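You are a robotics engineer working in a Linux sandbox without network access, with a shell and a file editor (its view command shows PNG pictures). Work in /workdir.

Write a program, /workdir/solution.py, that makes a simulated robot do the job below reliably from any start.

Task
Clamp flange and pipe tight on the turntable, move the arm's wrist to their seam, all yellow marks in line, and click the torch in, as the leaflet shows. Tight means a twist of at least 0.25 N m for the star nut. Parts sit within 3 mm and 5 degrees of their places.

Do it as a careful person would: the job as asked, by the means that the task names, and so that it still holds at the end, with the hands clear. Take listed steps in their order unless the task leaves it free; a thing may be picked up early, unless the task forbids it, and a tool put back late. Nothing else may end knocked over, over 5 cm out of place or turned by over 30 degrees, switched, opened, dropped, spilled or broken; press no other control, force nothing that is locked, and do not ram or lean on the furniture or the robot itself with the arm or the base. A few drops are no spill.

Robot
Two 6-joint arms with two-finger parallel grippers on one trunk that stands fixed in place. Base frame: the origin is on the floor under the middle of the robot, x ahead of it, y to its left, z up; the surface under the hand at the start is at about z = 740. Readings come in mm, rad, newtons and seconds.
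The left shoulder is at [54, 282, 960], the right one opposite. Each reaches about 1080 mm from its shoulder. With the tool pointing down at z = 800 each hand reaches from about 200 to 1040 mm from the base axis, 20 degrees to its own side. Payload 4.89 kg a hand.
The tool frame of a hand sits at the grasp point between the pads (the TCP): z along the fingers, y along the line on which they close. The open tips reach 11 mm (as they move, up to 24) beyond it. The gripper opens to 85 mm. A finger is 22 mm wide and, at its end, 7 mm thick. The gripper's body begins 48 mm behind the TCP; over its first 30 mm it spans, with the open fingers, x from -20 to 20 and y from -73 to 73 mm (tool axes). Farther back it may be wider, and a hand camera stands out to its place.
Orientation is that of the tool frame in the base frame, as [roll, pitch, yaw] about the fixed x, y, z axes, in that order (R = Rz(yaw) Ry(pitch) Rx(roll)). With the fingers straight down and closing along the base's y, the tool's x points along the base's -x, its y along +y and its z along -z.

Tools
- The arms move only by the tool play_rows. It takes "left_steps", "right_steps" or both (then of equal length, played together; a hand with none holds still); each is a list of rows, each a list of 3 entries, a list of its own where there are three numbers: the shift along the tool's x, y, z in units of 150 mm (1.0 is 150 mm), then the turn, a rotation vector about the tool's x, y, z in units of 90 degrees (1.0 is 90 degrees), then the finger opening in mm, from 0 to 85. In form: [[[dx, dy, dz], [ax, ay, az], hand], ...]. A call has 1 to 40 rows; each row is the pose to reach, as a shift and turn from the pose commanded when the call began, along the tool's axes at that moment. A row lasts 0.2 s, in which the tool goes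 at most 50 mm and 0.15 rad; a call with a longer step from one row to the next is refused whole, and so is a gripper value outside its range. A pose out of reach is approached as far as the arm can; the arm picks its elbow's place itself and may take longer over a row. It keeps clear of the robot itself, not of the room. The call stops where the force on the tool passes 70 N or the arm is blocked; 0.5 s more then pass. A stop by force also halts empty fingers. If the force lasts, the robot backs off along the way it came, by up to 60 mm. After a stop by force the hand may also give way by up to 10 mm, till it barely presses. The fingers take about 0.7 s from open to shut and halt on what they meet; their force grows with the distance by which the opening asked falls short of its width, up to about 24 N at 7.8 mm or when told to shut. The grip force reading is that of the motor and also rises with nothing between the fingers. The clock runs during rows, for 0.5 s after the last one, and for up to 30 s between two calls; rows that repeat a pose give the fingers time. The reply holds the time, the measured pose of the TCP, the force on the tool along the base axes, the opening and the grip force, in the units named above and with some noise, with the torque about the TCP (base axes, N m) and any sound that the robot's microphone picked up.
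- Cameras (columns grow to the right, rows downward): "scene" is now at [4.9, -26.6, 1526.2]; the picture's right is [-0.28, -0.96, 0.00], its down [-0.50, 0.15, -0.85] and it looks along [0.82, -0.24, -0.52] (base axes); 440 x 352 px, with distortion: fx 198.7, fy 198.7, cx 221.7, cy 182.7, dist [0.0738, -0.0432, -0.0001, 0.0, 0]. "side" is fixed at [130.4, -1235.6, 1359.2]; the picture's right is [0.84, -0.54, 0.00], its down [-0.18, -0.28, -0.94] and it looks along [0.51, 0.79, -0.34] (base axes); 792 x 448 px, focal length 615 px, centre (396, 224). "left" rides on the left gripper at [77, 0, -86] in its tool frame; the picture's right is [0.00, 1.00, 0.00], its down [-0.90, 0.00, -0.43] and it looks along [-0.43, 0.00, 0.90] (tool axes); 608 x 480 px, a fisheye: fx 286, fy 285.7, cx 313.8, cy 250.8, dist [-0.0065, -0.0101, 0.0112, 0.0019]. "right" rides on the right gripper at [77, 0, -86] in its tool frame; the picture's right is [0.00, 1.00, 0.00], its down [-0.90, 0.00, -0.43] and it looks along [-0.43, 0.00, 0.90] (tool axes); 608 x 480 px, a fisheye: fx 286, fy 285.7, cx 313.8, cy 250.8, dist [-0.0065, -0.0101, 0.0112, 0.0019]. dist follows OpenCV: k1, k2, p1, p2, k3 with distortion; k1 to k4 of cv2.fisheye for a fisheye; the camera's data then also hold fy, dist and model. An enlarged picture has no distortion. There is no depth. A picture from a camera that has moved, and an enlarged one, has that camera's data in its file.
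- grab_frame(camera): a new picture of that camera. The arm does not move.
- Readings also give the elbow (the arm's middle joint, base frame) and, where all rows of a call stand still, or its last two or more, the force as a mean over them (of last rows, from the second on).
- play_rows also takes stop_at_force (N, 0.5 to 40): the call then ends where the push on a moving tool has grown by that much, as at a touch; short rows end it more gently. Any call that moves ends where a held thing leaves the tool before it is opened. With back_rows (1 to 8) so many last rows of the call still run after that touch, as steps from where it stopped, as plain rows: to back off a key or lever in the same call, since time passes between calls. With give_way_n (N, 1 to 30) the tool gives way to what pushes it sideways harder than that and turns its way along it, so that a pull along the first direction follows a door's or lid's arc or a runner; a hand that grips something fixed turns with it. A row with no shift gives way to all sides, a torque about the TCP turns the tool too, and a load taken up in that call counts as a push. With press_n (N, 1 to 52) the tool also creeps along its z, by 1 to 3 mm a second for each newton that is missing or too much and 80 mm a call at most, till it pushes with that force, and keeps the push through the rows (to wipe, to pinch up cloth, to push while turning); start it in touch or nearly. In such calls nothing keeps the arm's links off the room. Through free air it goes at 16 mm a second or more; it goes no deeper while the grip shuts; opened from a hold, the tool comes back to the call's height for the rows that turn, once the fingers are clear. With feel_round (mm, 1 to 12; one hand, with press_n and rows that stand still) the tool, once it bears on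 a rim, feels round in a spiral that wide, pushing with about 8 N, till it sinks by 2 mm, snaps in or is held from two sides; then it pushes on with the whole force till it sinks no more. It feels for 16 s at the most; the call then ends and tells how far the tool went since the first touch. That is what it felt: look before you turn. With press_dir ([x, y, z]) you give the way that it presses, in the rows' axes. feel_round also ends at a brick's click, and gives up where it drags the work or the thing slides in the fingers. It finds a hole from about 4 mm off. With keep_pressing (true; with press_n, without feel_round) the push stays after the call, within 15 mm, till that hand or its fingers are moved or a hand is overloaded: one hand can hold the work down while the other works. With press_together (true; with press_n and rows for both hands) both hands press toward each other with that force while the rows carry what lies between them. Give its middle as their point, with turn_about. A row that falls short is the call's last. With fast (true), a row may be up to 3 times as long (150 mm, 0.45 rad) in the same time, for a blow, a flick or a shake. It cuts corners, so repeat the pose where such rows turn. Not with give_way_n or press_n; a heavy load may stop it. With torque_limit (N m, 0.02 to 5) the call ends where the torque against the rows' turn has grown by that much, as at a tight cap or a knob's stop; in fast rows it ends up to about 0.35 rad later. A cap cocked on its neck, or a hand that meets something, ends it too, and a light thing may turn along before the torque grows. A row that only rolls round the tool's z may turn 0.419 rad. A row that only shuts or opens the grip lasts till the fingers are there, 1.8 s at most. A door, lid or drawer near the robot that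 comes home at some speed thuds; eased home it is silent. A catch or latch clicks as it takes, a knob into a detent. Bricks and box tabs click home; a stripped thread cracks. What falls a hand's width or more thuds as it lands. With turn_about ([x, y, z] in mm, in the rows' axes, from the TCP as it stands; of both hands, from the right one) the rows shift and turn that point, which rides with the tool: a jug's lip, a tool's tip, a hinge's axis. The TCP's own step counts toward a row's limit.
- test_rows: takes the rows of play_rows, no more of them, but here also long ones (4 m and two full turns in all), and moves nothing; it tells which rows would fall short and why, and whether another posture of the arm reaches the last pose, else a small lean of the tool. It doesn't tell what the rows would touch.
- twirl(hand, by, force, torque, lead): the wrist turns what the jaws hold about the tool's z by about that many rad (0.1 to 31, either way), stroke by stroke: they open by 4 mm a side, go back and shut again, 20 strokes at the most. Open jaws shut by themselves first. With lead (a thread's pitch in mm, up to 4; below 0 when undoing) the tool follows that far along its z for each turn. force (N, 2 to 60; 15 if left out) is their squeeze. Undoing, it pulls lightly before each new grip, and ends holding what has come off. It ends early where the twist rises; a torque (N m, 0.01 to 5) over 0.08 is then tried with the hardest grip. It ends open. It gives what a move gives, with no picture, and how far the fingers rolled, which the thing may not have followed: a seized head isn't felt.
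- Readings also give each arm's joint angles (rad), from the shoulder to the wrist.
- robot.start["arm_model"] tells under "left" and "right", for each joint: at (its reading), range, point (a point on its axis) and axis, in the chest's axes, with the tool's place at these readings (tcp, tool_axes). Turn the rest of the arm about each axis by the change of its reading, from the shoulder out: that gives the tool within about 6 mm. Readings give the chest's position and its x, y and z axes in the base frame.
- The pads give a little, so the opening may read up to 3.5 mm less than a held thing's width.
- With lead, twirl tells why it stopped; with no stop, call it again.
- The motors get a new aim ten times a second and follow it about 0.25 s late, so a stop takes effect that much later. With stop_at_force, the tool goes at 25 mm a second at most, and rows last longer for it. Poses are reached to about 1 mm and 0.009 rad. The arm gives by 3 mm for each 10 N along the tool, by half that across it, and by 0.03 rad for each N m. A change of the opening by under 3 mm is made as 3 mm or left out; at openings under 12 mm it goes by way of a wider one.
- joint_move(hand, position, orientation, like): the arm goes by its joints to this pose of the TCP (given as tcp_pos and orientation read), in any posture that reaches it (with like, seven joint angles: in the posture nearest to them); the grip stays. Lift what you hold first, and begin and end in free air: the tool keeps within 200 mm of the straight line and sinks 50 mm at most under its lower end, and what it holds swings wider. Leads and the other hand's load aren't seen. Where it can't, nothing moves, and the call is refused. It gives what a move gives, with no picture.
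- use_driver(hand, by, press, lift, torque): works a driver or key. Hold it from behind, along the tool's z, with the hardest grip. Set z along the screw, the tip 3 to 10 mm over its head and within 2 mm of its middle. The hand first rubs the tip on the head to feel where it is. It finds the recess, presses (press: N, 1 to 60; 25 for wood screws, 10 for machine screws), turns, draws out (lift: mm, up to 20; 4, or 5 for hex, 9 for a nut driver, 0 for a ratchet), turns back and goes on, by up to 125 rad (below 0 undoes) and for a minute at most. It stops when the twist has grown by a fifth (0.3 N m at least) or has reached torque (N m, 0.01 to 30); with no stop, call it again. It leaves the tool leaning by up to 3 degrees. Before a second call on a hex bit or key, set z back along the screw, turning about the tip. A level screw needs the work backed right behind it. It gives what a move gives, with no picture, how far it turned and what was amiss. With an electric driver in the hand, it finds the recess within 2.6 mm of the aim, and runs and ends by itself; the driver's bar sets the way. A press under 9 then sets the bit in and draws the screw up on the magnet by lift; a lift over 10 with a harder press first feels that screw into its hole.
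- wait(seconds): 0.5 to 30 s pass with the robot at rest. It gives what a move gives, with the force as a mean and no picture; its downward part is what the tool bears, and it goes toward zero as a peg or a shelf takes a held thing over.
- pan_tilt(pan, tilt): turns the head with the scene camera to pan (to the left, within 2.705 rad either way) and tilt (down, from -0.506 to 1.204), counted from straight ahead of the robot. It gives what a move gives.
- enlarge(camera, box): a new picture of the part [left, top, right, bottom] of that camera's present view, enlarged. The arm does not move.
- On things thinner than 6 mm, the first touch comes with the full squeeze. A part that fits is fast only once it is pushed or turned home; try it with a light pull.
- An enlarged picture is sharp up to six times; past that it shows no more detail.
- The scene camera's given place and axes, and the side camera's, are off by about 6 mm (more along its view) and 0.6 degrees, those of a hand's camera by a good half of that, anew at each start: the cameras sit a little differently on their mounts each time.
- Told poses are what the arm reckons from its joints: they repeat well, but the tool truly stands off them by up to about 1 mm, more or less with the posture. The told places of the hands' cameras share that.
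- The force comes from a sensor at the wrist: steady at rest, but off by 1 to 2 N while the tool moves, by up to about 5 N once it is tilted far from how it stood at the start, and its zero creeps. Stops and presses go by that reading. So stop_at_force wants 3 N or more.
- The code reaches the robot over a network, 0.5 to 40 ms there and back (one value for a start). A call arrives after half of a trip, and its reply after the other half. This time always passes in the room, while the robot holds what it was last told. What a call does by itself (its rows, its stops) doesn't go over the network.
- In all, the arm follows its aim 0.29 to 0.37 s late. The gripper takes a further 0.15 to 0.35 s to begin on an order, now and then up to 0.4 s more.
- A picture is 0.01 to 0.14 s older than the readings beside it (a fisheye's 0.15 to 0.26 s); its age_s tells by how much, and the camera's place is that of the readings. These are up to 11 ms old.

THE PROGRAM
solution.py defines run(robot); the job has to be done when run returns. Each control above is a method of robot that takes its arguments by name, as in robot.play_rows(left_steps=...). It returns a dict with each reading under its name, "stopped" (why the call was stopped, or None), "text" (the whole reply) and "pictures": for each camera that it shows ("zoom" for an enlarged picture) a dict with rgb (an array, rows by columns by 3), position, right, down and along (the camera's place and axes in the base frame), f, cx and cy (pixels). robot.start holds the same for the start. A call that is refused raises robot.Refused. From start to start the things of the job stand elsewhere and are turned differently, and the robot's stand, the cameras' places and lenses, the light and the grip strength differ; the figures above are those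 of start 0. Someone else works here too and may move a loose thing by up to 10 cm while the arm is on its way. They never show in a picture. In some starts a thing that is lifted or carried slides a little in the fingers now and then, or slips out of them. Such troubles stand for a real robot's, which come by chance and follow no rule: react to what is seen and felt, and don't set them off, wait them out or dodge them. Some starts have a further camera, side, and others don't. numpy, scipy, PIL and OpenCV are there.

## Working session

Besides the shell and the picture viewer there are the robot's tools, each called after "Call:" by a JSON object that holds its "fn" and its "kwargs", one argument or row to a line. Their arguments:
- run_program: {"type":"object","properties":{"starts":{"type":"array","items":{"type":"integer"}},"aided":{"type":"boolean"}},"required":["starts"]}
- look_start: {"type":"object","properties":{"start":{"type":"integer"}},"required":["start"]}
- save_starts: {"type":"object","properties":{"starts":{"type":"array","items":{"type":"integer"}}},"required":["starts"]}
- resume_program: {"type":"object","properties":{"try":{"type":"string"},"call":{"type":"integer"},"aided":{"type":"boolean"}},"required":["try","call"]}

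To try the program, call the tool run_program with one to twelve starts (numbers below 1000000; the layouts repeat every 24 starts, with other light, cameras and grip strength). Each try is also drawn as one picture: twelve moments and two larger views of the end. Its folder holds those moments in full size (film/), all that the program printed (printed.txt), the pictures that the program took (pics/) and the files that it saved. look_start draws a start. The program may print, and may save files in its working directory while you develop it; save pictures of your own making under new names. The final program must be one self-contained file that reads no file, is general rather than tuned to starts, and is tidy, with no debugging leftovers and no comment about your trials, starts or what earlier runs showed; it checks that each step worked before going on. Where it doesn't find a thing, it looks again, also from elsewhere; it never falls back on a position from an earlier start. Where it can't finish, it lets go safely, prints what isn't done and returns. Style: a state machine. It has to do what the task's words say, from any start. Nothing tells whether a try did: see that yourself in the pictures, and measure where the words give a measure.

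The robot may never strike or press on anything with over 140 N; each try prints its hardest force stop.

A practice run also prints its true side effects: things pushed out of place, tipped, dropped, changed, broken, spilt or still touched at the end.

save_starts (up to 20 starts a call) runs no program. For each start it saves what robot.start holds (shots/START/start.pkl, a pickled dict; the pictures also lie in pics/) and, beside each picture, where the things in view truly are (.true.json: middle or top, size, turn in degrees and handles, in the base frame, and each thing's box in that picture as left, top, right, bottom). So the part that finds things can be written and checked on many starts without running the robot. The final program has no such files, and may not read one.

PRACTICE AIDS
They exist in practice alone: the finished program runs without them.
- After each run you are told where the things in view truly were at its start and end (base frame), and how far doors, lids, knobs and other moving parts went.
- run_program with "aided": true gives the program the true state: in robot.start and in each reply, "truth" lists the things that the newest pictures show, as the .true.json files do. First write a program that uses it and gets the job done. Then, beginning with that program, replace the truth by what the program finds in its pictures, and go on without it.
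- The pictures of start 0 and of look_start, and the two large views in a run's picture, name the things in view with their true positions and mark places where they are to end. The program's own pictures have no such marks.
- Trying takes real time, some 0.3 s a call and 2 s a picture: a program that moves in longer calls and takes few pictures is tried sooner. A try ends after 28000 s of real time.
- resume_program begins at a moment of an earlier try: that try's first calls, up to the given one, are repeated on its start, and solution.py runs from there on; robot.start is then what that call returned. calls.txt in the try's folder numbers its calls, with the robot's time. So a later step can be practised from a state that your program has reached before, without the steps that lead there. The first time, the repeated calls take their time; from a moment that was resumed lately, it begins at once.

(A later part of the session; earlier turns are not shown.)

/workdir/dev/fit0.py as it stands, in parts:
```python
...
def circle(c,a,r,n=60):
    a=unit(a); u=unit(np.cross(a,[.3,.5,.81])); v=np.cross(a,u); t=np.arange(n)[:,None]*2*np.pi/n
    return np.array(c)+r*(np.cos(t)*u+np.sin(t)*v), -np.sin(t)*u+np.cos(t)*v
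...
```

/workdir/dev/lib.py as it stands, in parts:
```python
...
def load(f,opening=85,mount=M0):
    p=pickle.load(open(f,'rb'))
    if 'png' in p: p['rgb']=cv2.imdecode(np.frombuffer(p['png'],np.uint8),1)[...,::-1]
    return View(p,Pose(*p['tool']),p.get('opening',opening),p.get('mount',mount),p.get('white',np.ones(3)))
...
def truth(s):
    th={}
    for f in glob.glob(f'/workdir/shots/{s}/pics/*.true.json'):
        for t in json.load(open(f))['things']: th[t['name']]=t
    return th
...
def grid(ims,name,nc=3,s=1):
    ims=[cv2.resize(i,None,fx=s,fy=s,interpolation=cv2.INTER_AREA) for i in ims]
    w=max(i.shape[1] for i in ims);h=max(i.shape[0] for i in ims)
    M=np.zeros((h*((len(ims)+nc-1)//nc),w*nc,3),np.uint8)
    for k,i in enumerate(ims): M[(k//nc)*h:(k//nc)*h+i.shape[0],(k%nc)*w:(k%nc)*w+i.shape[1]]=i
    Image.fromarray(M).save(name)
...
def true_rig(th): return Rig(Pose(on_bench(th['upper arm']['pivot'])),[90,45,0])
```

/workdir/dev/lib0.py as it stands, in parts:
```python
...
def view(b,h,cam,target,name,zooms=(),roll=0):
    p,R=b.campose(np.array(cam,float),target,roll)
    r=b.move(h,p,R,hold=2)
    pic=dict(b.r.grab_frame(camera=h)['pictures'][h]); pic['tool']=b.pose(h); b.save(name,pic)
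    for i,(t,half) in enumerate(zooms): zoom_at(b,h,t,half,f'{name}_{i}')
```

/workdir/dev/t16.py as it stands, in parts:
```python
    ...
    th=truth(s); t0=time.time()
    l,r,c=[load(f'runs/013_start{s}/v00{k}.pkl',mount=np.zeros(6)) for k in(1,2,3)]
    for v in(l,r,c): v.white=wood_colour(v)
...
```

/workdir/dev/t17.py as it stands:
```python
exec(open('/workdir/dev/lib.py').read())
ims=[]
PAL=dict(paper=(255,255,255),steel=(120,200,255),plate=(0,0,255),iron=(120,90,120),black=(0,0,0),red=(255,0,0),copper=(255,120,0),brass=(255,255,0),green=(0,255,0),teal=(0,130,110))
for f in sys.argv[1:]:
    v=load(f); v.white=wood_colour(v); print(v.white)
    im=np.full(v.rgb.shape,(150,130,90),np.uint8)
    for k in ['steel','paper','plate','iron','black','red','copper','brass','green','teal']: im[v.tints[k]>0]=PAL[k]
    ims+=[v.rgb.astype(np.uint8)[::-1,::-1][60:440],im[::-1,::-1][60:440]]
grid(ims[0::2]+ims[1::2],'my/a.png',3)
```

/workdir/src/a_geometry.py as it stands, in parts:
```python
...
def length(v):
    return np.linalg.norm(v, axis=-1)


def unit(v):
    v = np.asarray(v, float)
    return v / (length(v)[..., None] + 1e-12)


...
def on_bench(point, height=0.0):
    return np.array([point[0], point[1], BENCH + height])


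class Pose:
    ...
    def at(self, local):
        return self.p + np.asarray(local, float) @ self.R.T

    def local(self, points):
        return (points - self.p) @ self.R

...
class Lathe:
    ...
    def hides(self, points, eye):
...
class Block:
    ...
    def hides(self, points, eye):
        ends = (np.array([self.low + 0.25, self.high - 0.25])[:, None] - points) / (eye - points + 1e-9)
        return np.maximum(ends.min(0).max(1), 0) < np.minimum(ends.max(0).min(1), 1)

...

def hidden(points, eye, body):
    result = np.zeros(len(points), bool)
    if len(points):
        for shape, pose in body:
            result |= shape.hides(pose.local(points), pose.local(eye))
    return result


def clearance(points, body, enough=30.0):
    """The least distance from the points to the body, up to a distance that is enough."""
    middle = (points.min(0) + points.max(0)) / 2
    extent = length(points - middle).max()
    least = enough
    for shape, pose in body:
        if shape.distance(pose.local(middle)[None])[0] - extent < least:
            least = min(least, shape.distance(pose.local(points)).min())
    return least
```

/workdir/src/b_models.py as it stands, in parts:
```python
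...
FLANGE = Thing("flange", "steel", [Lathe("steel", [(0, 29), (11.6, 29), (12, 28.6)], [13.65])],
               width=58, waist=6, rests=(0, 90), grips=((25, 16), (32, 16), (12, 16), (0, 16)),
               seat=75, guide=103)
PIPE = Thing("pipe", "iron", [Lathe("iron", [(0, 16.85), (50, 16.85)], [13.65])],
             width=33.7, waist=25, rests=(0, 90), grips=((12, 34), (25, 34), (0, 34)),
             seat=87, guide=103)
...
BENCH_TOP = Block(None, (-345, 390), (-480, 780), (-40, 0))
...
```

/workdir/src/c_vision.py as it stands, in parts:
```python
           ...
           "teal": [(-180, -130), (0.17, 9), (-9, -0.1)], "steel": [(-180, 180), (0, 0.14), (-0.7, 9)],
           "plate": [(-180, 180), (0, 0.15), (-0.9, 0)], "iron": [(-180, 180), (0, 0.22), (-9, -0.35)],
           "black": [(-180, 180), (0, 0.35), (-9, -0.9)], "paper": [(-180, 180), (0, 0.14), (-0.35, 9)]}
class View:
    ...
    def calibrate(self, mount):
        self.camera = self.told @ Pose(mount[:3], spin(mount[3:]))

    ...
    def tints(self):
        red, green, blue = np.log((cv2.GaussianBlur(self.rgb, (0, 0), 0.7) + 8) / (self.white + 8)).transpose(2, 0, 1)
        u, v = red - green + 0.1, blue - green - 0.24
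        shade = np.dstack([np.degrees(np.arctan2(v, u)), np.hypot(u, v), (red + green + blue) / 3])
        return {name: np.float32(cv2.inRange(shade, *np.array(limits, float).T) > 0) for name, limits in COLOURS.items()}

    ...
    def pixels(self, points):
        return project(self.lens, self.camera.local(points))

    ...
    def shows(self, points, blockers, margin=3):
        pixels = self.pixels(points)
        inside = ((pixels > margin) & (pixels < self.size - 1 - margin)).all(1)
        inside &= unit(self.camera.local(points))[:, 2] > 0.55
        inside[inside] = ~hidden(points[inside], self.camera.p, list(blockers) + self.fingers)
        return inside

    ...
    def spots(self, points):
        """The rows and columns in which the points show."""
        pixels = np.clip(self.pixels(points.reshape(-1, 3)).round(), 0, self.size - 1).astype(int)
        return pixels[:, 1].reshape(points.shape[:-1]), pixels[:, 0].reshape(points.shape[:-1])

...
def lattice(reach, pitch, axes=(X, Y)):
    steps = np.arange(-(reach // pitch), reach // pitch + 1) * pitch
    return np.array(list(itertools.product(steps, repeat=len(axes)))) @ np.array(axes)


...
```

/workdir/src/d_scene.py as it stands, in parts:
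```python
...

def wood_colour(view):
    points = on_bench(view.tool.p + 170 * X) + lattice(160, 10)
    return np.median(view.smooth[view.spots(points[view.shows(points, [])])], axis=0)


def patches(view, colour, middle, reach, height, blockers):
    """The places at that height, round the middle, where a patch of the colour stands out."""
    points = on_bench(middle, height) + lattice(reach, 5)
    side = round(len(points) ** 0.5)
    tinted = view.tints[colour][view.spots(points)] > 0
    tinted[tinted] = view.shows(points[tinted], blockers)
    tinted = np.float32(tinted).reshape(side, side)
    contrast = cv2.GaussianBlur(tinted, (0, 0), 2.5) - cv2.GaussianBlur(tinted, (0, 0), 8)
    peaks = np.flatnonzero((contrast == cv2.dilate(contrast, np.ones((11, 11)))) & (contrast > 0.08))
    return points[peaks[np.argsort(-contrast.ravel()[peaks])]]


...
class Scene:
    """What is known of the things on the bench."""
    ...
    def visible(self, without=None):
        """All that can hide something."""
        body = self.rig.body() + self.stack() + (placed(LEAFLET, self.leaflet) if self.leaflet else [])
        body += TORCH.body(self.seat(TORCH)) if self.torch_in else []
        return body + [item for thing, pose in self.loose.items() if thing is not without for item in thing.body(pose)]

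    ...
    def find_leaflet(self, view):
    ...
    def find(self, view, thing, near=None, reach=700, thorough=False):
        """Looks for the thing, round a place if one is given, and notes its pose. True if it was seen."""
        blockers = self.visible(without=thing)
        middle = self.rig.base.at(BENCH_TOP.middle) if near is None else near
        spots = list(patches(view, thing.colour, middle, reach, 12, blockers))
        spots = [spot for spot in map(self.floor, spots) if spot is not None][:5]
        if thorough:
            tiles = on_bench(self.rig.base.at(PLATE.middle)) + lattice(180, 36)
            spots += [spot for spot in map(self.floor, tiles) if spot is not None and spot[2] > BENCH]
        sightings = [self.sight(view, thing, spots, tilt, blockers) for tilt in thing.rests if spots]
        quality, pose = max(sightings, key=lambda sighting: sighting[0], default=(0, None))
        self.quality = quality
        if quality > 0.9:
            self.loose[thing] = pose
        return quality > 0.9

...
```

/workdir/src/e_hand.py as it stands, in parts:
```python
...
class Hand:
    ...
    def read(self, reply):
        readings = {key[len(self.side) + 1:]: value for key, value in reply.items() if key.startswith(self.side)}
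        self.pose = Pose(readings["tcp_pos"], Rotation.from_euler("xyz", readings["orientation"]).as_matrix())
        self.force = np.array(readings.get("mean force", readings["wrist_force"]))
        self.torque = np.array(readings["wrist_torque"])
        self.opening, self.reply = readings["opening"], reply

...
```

View /workdir/my/a.png

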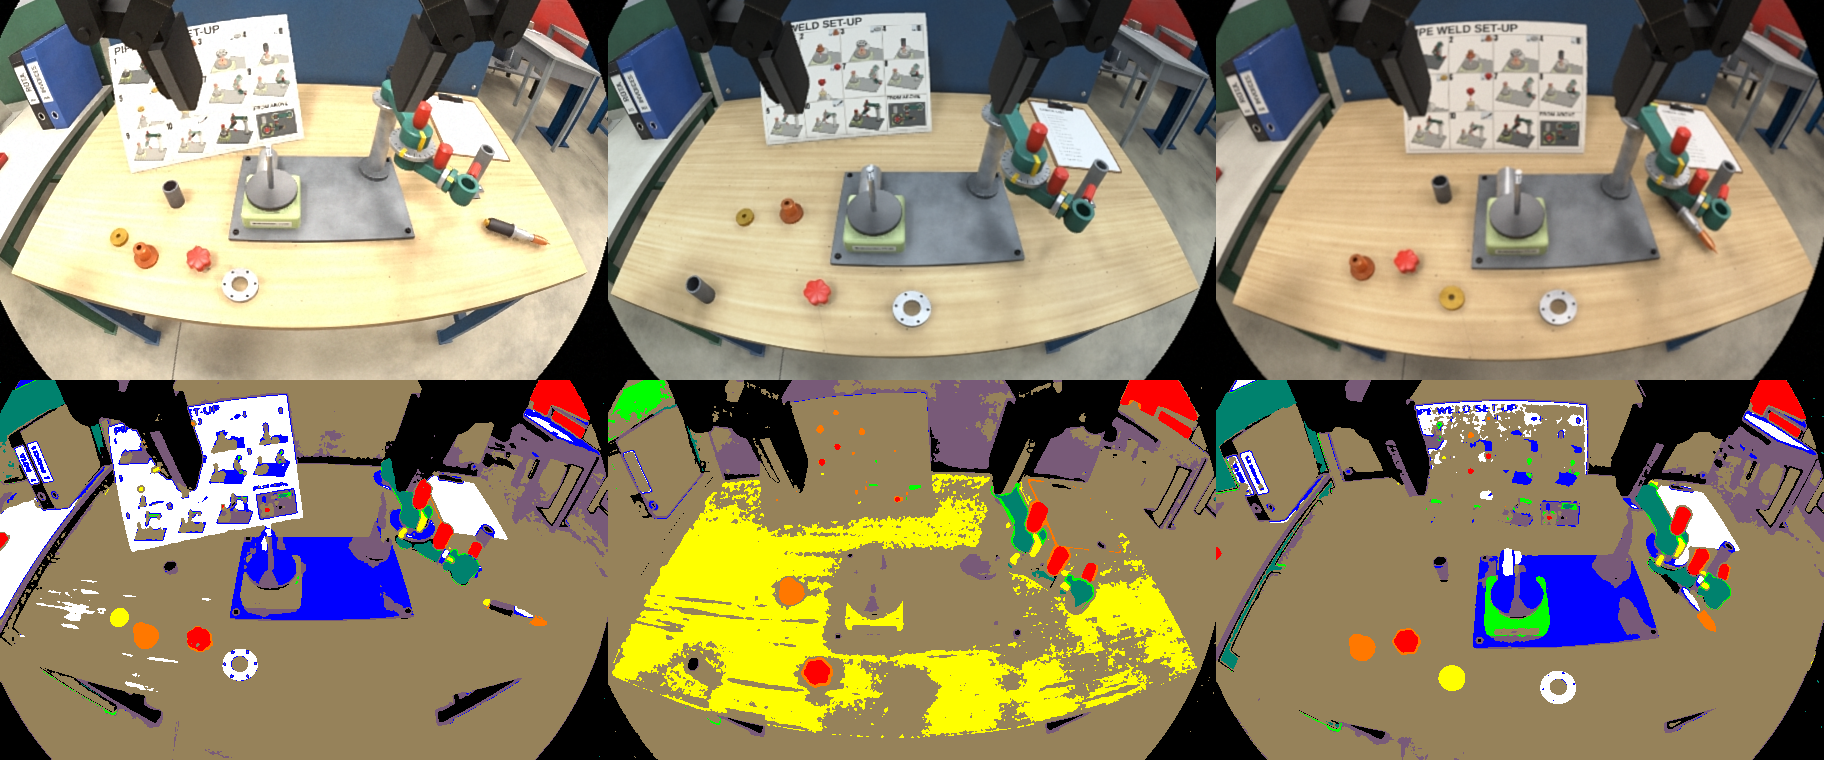

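```bash
cd /workdir; python - <<'E'
f='src/a_geometry.py'; s=open(f).read()
a=s.index('def hidden(points'); b=s.index('def clearance(')
s=s[:a]+'''def hidden(points, eye, body):
    """Which of the points the body hides from the eye."""
    result = np.zeros(len(points), bool)
    if len(points):
        rays = unit(points - eye)
        mean = unit(rays.mean(0))
        fan = np.arccos(min((rays @ mean).min(), 1))
        ways = np.array([pose.p + pose.R @ shape.middle for shape, pose in body]) - eye
        sizes = np.array([shape.extent for shape, _ in body]) / length(ways)
        near = (sizes >= 1) | (np.arccos(np.clip(unit(ways) @ mean, -1, 1)) < fan + np.arcsin(np.minimum(sizes, 1)))
        for shape, pose in itertools.compress(body, near):
            result |= shape.hides(pose.local(points), pose.local(eye))
    return result


'''+s[b:]
s=s.replace('''    return np.linalg.norm(v, axis=-1)
''','''    return np.sqrt(np.einsum("...i,...i", v, v))
''')
open(f,'w').write(s)
f='src/d_scene.py'; s=open(f).read()
a=s.index('def wood_colour'); b=s.index('def patches')
s=s[:a]+'''def wood_colour(view):
    """The colour of the bench top, from its warm pixels that aren't overexposed."""
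    points = on_bench(view.tool.p + 220 * X) + lattice(260, 6)
    rgb = view.smooth[view.spots(points[view.shows(points, [])])]
    warmth = np.log((rgb[:, 0] + 8) / (rgb[:, 2] + 8))
    wood = rgb[(warmth > 0.18) & (warmth < 0.6) & (rgb.max(1) < 253)]
    return np.percentile(wood, 60, axis=0) if len(wood) > 50 else np.median(rgb, axis=0)


'''+s[b:]
s=s.replace('''        quality, pose = max(sightings, key=lambda sighting: sighting[0], default=(0, None))
''','''        quality, pose = max(sightings, key=lambda s: s[0] + 0.1 * (s is sightings[0]), default=(0, None))
''')
open(f,'w').write(s)
f='src/c_vision.py'; s=open(f).read()
s=s.replace('"iron": [(-180, 180), (0, 0.22), (-9, -0.35)]','"iron": [(-180, 180), (0, 0.36), (-9, -0.42)]')
open(f,'w').write(s)
E
python dev/t17.py runs/013_start4/v003.pkl runs/013_start6/v003.pkl runs/013_start2/v003.pkl;  export OMP_NUM_THREADS=1 OPENBLAS_NUM_THREADS=1; cp my/a.png my/c.png; python dev/t16.py 0 1 2 3 4 5 > /tmp/o1 2>&1 & python dev/t16.py 6 7 8 9 10 11 >/tmp/o2 2>&1; wait; cat /tmp/o1 /tmp/o2 | sed 's/array//g'
```

```text
[213.45 195.03 152.53]
[213.83 195.59 155.03]
[217.85 184.64 140.11]
0 rig [0.55 0.6  0.  ] [90. 45.  0.] 0.77 others [(([-0.4 , -1.03,  0.  ]), ([90., 45., 45.])), (([2.7 , 0.89, 0.  ]), ([90., 45.,  0.]))]
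   stand 1.04 [ -51.97 -219.45    0.  ]
    mand 1.35 1.4 | flan (0.85) | pipe 0.91 3.0 | wash 1.40 2.9 | star 1.20 3.3 | torc (0.73)
    mand 1.21 1.0 | flan 1.34 0.9 | pipe 0.94 2.0 | wash 1.34 0.7 | star 1.17 0.9 | torc (0.65)
    mand 1.15 1.1 | flan 1.47 404.5 TILT94 | pipe 1.14 4.0 | wash 1.31 1.0 | star (0.00) | torc 0.92 3.4
   times 2.9 1.3 24.3
1 rig [5.82 1.3  0.  ] [90. 45.  0.] 0.72 others [(([4.57, 1.57, 0.  ]), ([ 90., 120.,   0.])), (([ 3.07, -4.49,  0.  ]), ([90., 45.,  0.]))]
   stand 1.19 [ -52.92 -221.46    0.01]
    mand 1.23 2.8 | flan 0.95 725.6 TILT90 | pipe 1.09 3.1 | wash 1.24 2.4 | star 1.26 2.0 | torc (0.74)
    mand 1.12 3.0 | flan 1.41 3.0 | pipe 1.16 15.5 TILT91 | wash 1.37 3.6 | star 1.18 3.5 | torc (0.68)
    mand 1.06 1.8 | flan 1.29 0.7 | pipe 1.06 1.7 | wash (0.00) | star 1.17 1.2 | torc 0.96 3.4
   times 2.6 1.2 25.0
2 rig [ 5.51 -3.35  0.  ] [90. 45.  0.] 0.72 others [(([ 8.49, -6.95,  0.  ]), ([ 90., 120.,   0.])), (([ 0.44, -8.83,  0.  ]), ([90., 45.,  0.]))]
   stand 1.1 [ -53.99 -221.28    0.01]
    mand 1.24 0.8 | flan 0.93 360.3 | pipe 1.00 2.3 | wash 1.25 0.9 | star 1.18 0.8 | torc (0.69)
    mand 1.17 4.3 | flan 1.32 386.8 TILT89 | pipe 1.09 3.5 | wash 1.33 3.7 | star 1.19 4.1 | torc (0.64)
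    mand 1.09 0.8 | flan 1.07 268.9 | pipe 1.15 34.6 TILT90 | wash 1.34 1.9 | star 1.13 1.3 | torc (0.51)
   times 2.3 1.2 25.7
3 rig [3.79 3.64 0.  ] [90. 45.  0.] 0.68 others [(([ 7.75, -3.3 ,  0.  ]), ([90., 15.,  0.])), (([ 2.78, -1.2 ,  0.  ]), ([90., 45.,  0.]))]
   stand 1.04 [ -50.01 -221.73   -0.02]
    mand 1.36 1.5 | flan (0.75) | pipe 1.02 1.9 | wash 1.44 1.1 | star 1.16 2.0 | torc (0.84)
    mand 1.20 2.7 | flan 1.33 2.6 | pipe 1.05 2.5 | wash 1.37 2.0 | star 1.17 2.9 | torc (0.77)
    mand 1.24 1.2 | flan 1.33 0.9 | pipe 1.08 1.7 | wash 1.36 1.1 | star 1.18 1.3 | torc (0.75)
   times 2.2 1.2 23.6
4 rig [ 6.8  -2.55  0.  ] [90. 45.  0.] 0.6 others [(([-3.75, -5.04,  0.  ]), ([90., 45.,  0.])), (([ 6.35, -0.07,  0.  ]), ([90., 45.,  0.]))]
   stand 1.0 [ -51.73 -219.62   -0.01]
    mand 1.22 1.4 | flan 0.91 633.1 TILT90 | pipe 0.98 1.4 | wash 1.37 1.2 | star 1.19 0.8 | torc (0.67)
    mand 1.28 0.9 | flan 1.09 401.9 TILT88 | pipe 0.94 2.3 | wash 1.43 2.0 | star 1.19 1.5 | torc 0.99 2.3
    mand 1.27 2.1 | flan 1.02 398.4 TILT92 | pipe 1.11 12.1 TILT90 | wash (0.58) | star 1.17 2.3 | torc 0.90 0.8
   times 2.4 1.2 25.6
5 rig [-4.03  0.93  0.  ] [90. 45.  0.] 0.68 others [(([ 0.79, -8.96,  0.  ]), ([90., 45.,  0.])), (([-5.17, -2.59,  0.  ]), ([90., 45.,  0.]))]
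   stand 1.06 [ -52.99 -220.7    -0.  ]
    mand 1.29 1.8 | flan 0.96 976.8 | pipe 1.02 2.6 | wash 1.42 1.8 | star 1.20 1.5 | torc 1.12 6.0
    mand 1.17 2.8 | flan 1.38 2.8 | pipe 1.11 833.9 TILT90 | wash 1.36 2.4 | star 1.18 2.3 | torc (0.79)
    mand 1.00 2.1 | flan 1.30 0.4 | pipe 1.17 839.0 TILT90 | wash 1.38 1.1 | star 1.22 0.8 | torc 0.94 1.9
   times 2.3 1.3 24.8
6 rig [8.44 5.87 0.  ] [90. 45.  0.] 0.76 others [(([0.41, 5.63, 0.  ]), ([90., 45., 30.])), (([4.17, 1.97, 0.  ]), ([90., 45.,  0.]))]
   stand 0.92 [405.23 119.68   0.  ]
    mand 1.02 0.6 | flan 1.02 707.8 | pipe 1.20 736.5 | wash 1.40 0.2 | star 1.20 0.3 | torc 1.21 282.8
    mand 1.20 2.5 | flan 0.99 706.6 | pipe 1.11 6.0 | wash 1.42 4.1 | star 1.14 4.0 | torc (0.63)
    mand 1.12 1.4 | flan 0.96 472.0 TILT89 | pipe (0.80) | wash 1.42 3.2 | star 1.21 3.1 | torc 1.41 381.1
   times 2.6 1.2 26.1
7 rig [1.03 5.92 0.  ] [90. 45.  0.] 0.8 others [(([3.16, 5.23, 0.  ]), ([90., 45.,  0.])), (([-8.22,  2.58,  0.  ]), ([90., 45.,  0.]))]
   stand 1.09 [ -51.82 -221.42    0.01]
    mand 0.99 0.3 | flan 0.99 779.1 | pipe 1.05 0.2 | wash 1.42 0.4 | star 1.20 0.5 | torc 1.23 440.4
    mand 1.21 2.2 | flan 1.05 428.3 TILT91 | pipe 1.06 4.2 | wash 1.29 1.5 | star 1.14 2.7 | torc (0.70)
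    mand 1.12 1.8 | flan (0.89) | pipe 1.40 542.8 TILT92 | wash 1.38 1.2 | star 1.20 1.9 | torc 1.13 1.6
   times 2.6 1.2 26.8
8 rig [-6.24 -1.15  0.  ] [90. 45.  0.] 0.73 others [(([ 1.12, -8.01,  0.  ]), ([90., 45.,  0.])), (([-6.68, -5.82,  0.  ]), ([90., 45.,  0.]))]
   stand 1.03 [ -53.   -221.92    0.  ]
    mand 1.19 0.2 | flan 0.97 646.2 TILT90 | pipe 1.19 662.5 TILT90 | wash 1.31 0.6 | star 1.15 1.3 | torc 1.01 477.8
    mand 1.16 3.4 | flan 1.30 3.9 | pipe 1.14 12.8 TILT90 | wash 1.34 2.7 | star 1.11 3.9 | torc (0.87)
    mand 1.14 1.1 | flan 1.20 2.1 | pipe 1.14 13.1 TILT90 | wash 1.36 2.0 | star 1.13 1.5 | torc 0.91 625.7
   times 2.4 1.3 24.9
9 rig [ 4.6  -2.36  0.  ] [90. 45.  0.] 0.6 others [(([10.23, -2.04,  0.  ]), ([90., 45., 15.])), (([ 1.81, -5.05,  0.  ]), ([90., 45.,  0.]))]
   stand 1.14 [ -50.12 -221.46    0.  ]
    mand 1.18 2.5 | flan 0.94 511.6 TILT89 | pipe 1.00 3.8 | wash 1.37 1.7 | star 1.13 1.9 | torc (0.55)
    mand 1.16 1.4 | flan 1.26 436.1 TILT90 | pipe 1.17 17.6 TILT91 | wash 1.39 2.4 | star 1.16 2.5 | torc (0.76)
    mand 1.16 2.1 | flan 1.11 248.3 | pipe 1.19 15.5 TILT90 | wash 1.35 1.1 | star 1.12 2.5 | torc 1.00 1.3
   times 2.1 1.2 24.4
10 rig [-0.06 -0.74  0.  ] [90. 45.  0.] 0.83 others [(([-0.54,  0.02,  0.  ]), ([90., 45., 45.])), (([-0.8 , -2.29,  0.  ]), ([90., 45.,  0.]))]
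   stand 1.17 [ -53.12 -220.42    0.01]
    mand 1.28 2.6 | flan (0.71) | pipe 1.18 521.5 TILT90 | wash 1.05 1.8 | star 1.12 2.4 | torc 0.93 0.6
    mand 1.16 1.9 | flan 1.24 409.3 TILT90 | pipe (0.70) | wash 1.41 3.3 | star 1.16 1.4 | torc (0.72)
    mand 1.19 1.8 | flan 1.30 519.0 TILT94 | pipe 1.17 4.0 | wash (0.00) | star 1.12 1.2 | torc 1.00 2.4
   times 2.1 1.5 25.2
11 rig [-5.08  3.75  0.  ] [90. 45.  0.] 0.62 others [(([2.11, 0.03, 0.  ]), ([90., 45.,  0.])), (([-9.1 , -0.89,  0.  ]), ([90., 45.,  0.]))]
   stand 1.13 [ -53.98 -220.28    0.  ]
    mand 1.31 2.9 | flan 1.11 551.5 TILT90 | pipe 1.03 3.5 | wash 1.42 2.2 | star 1.15 2.2 | torc (0.51)
    mand 1.16 3.4 | flan 1.43 318.1 TILT90 | pipe 1.13 15.2 TILT91 | wash 1.40 2.9 | star 1.19 4.3 | torc (0.85)
    mand 1.17 2.1 | flan 1.21 215.5 | pipe 1.05 667.4 TILT90 | wash 1.41 1.4 | star (0.00) | torc (0.66)
   times 2.2 1.1 23.8
```

View /workdir/my/c.png

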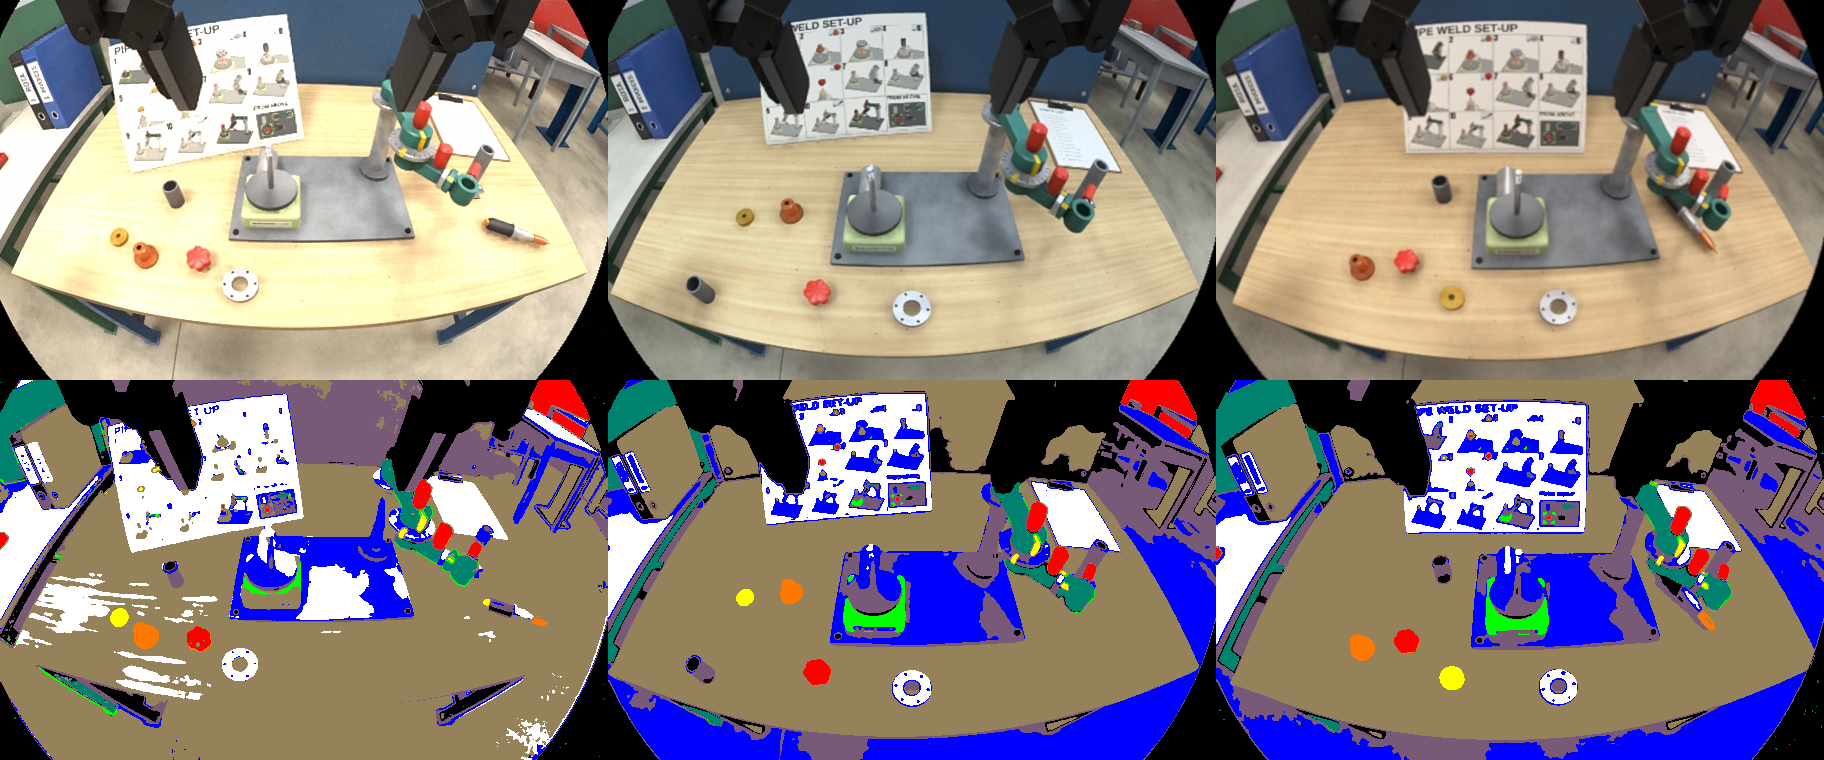

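```bash
cd /workdir; cat > dev/t18.py <<'E'
exec(open('/workdir/dev/lib.py').read())
class H: pass
ims=[]
for s,k in((0,1),(3,1),(10,1),(6,3),(7,3),(10,3)):
    th=truth(s); v=load(f'runs/013_start{s}/v00{k}.pkl',mount=np.zeros(6)); v.white=wood_colour(v); rig=true_rig(th); calibrate(H,[v],rig,.1); sc=Scene(rig); sc.find_leaflet(v)
    im=v.rgb.astype(np.uint8).copy(); im[v.tints['steel']>0]=(0,200,255)
    for thing,c in((FLANGE,(255,0,0)),(PIPE,(255,0,255))):
        sp=[q for q in map(sc.floor,patches(v,thing.colour,rig.base.at(BENCH_TOP.middle),700,12,sc.visible())) if q is not None]
        for i,u in enumerate(v.pixels(np.array(sp)+12*Z)): cv2.circle(im,tuple(int(a) for a in u),max(2,9-i),c,1)
    ims.append(im[::-1,::-1][60:440])
grid(ims,'my/a.png',3)
E
python dev/t18.py
```

```text
(no output)
```

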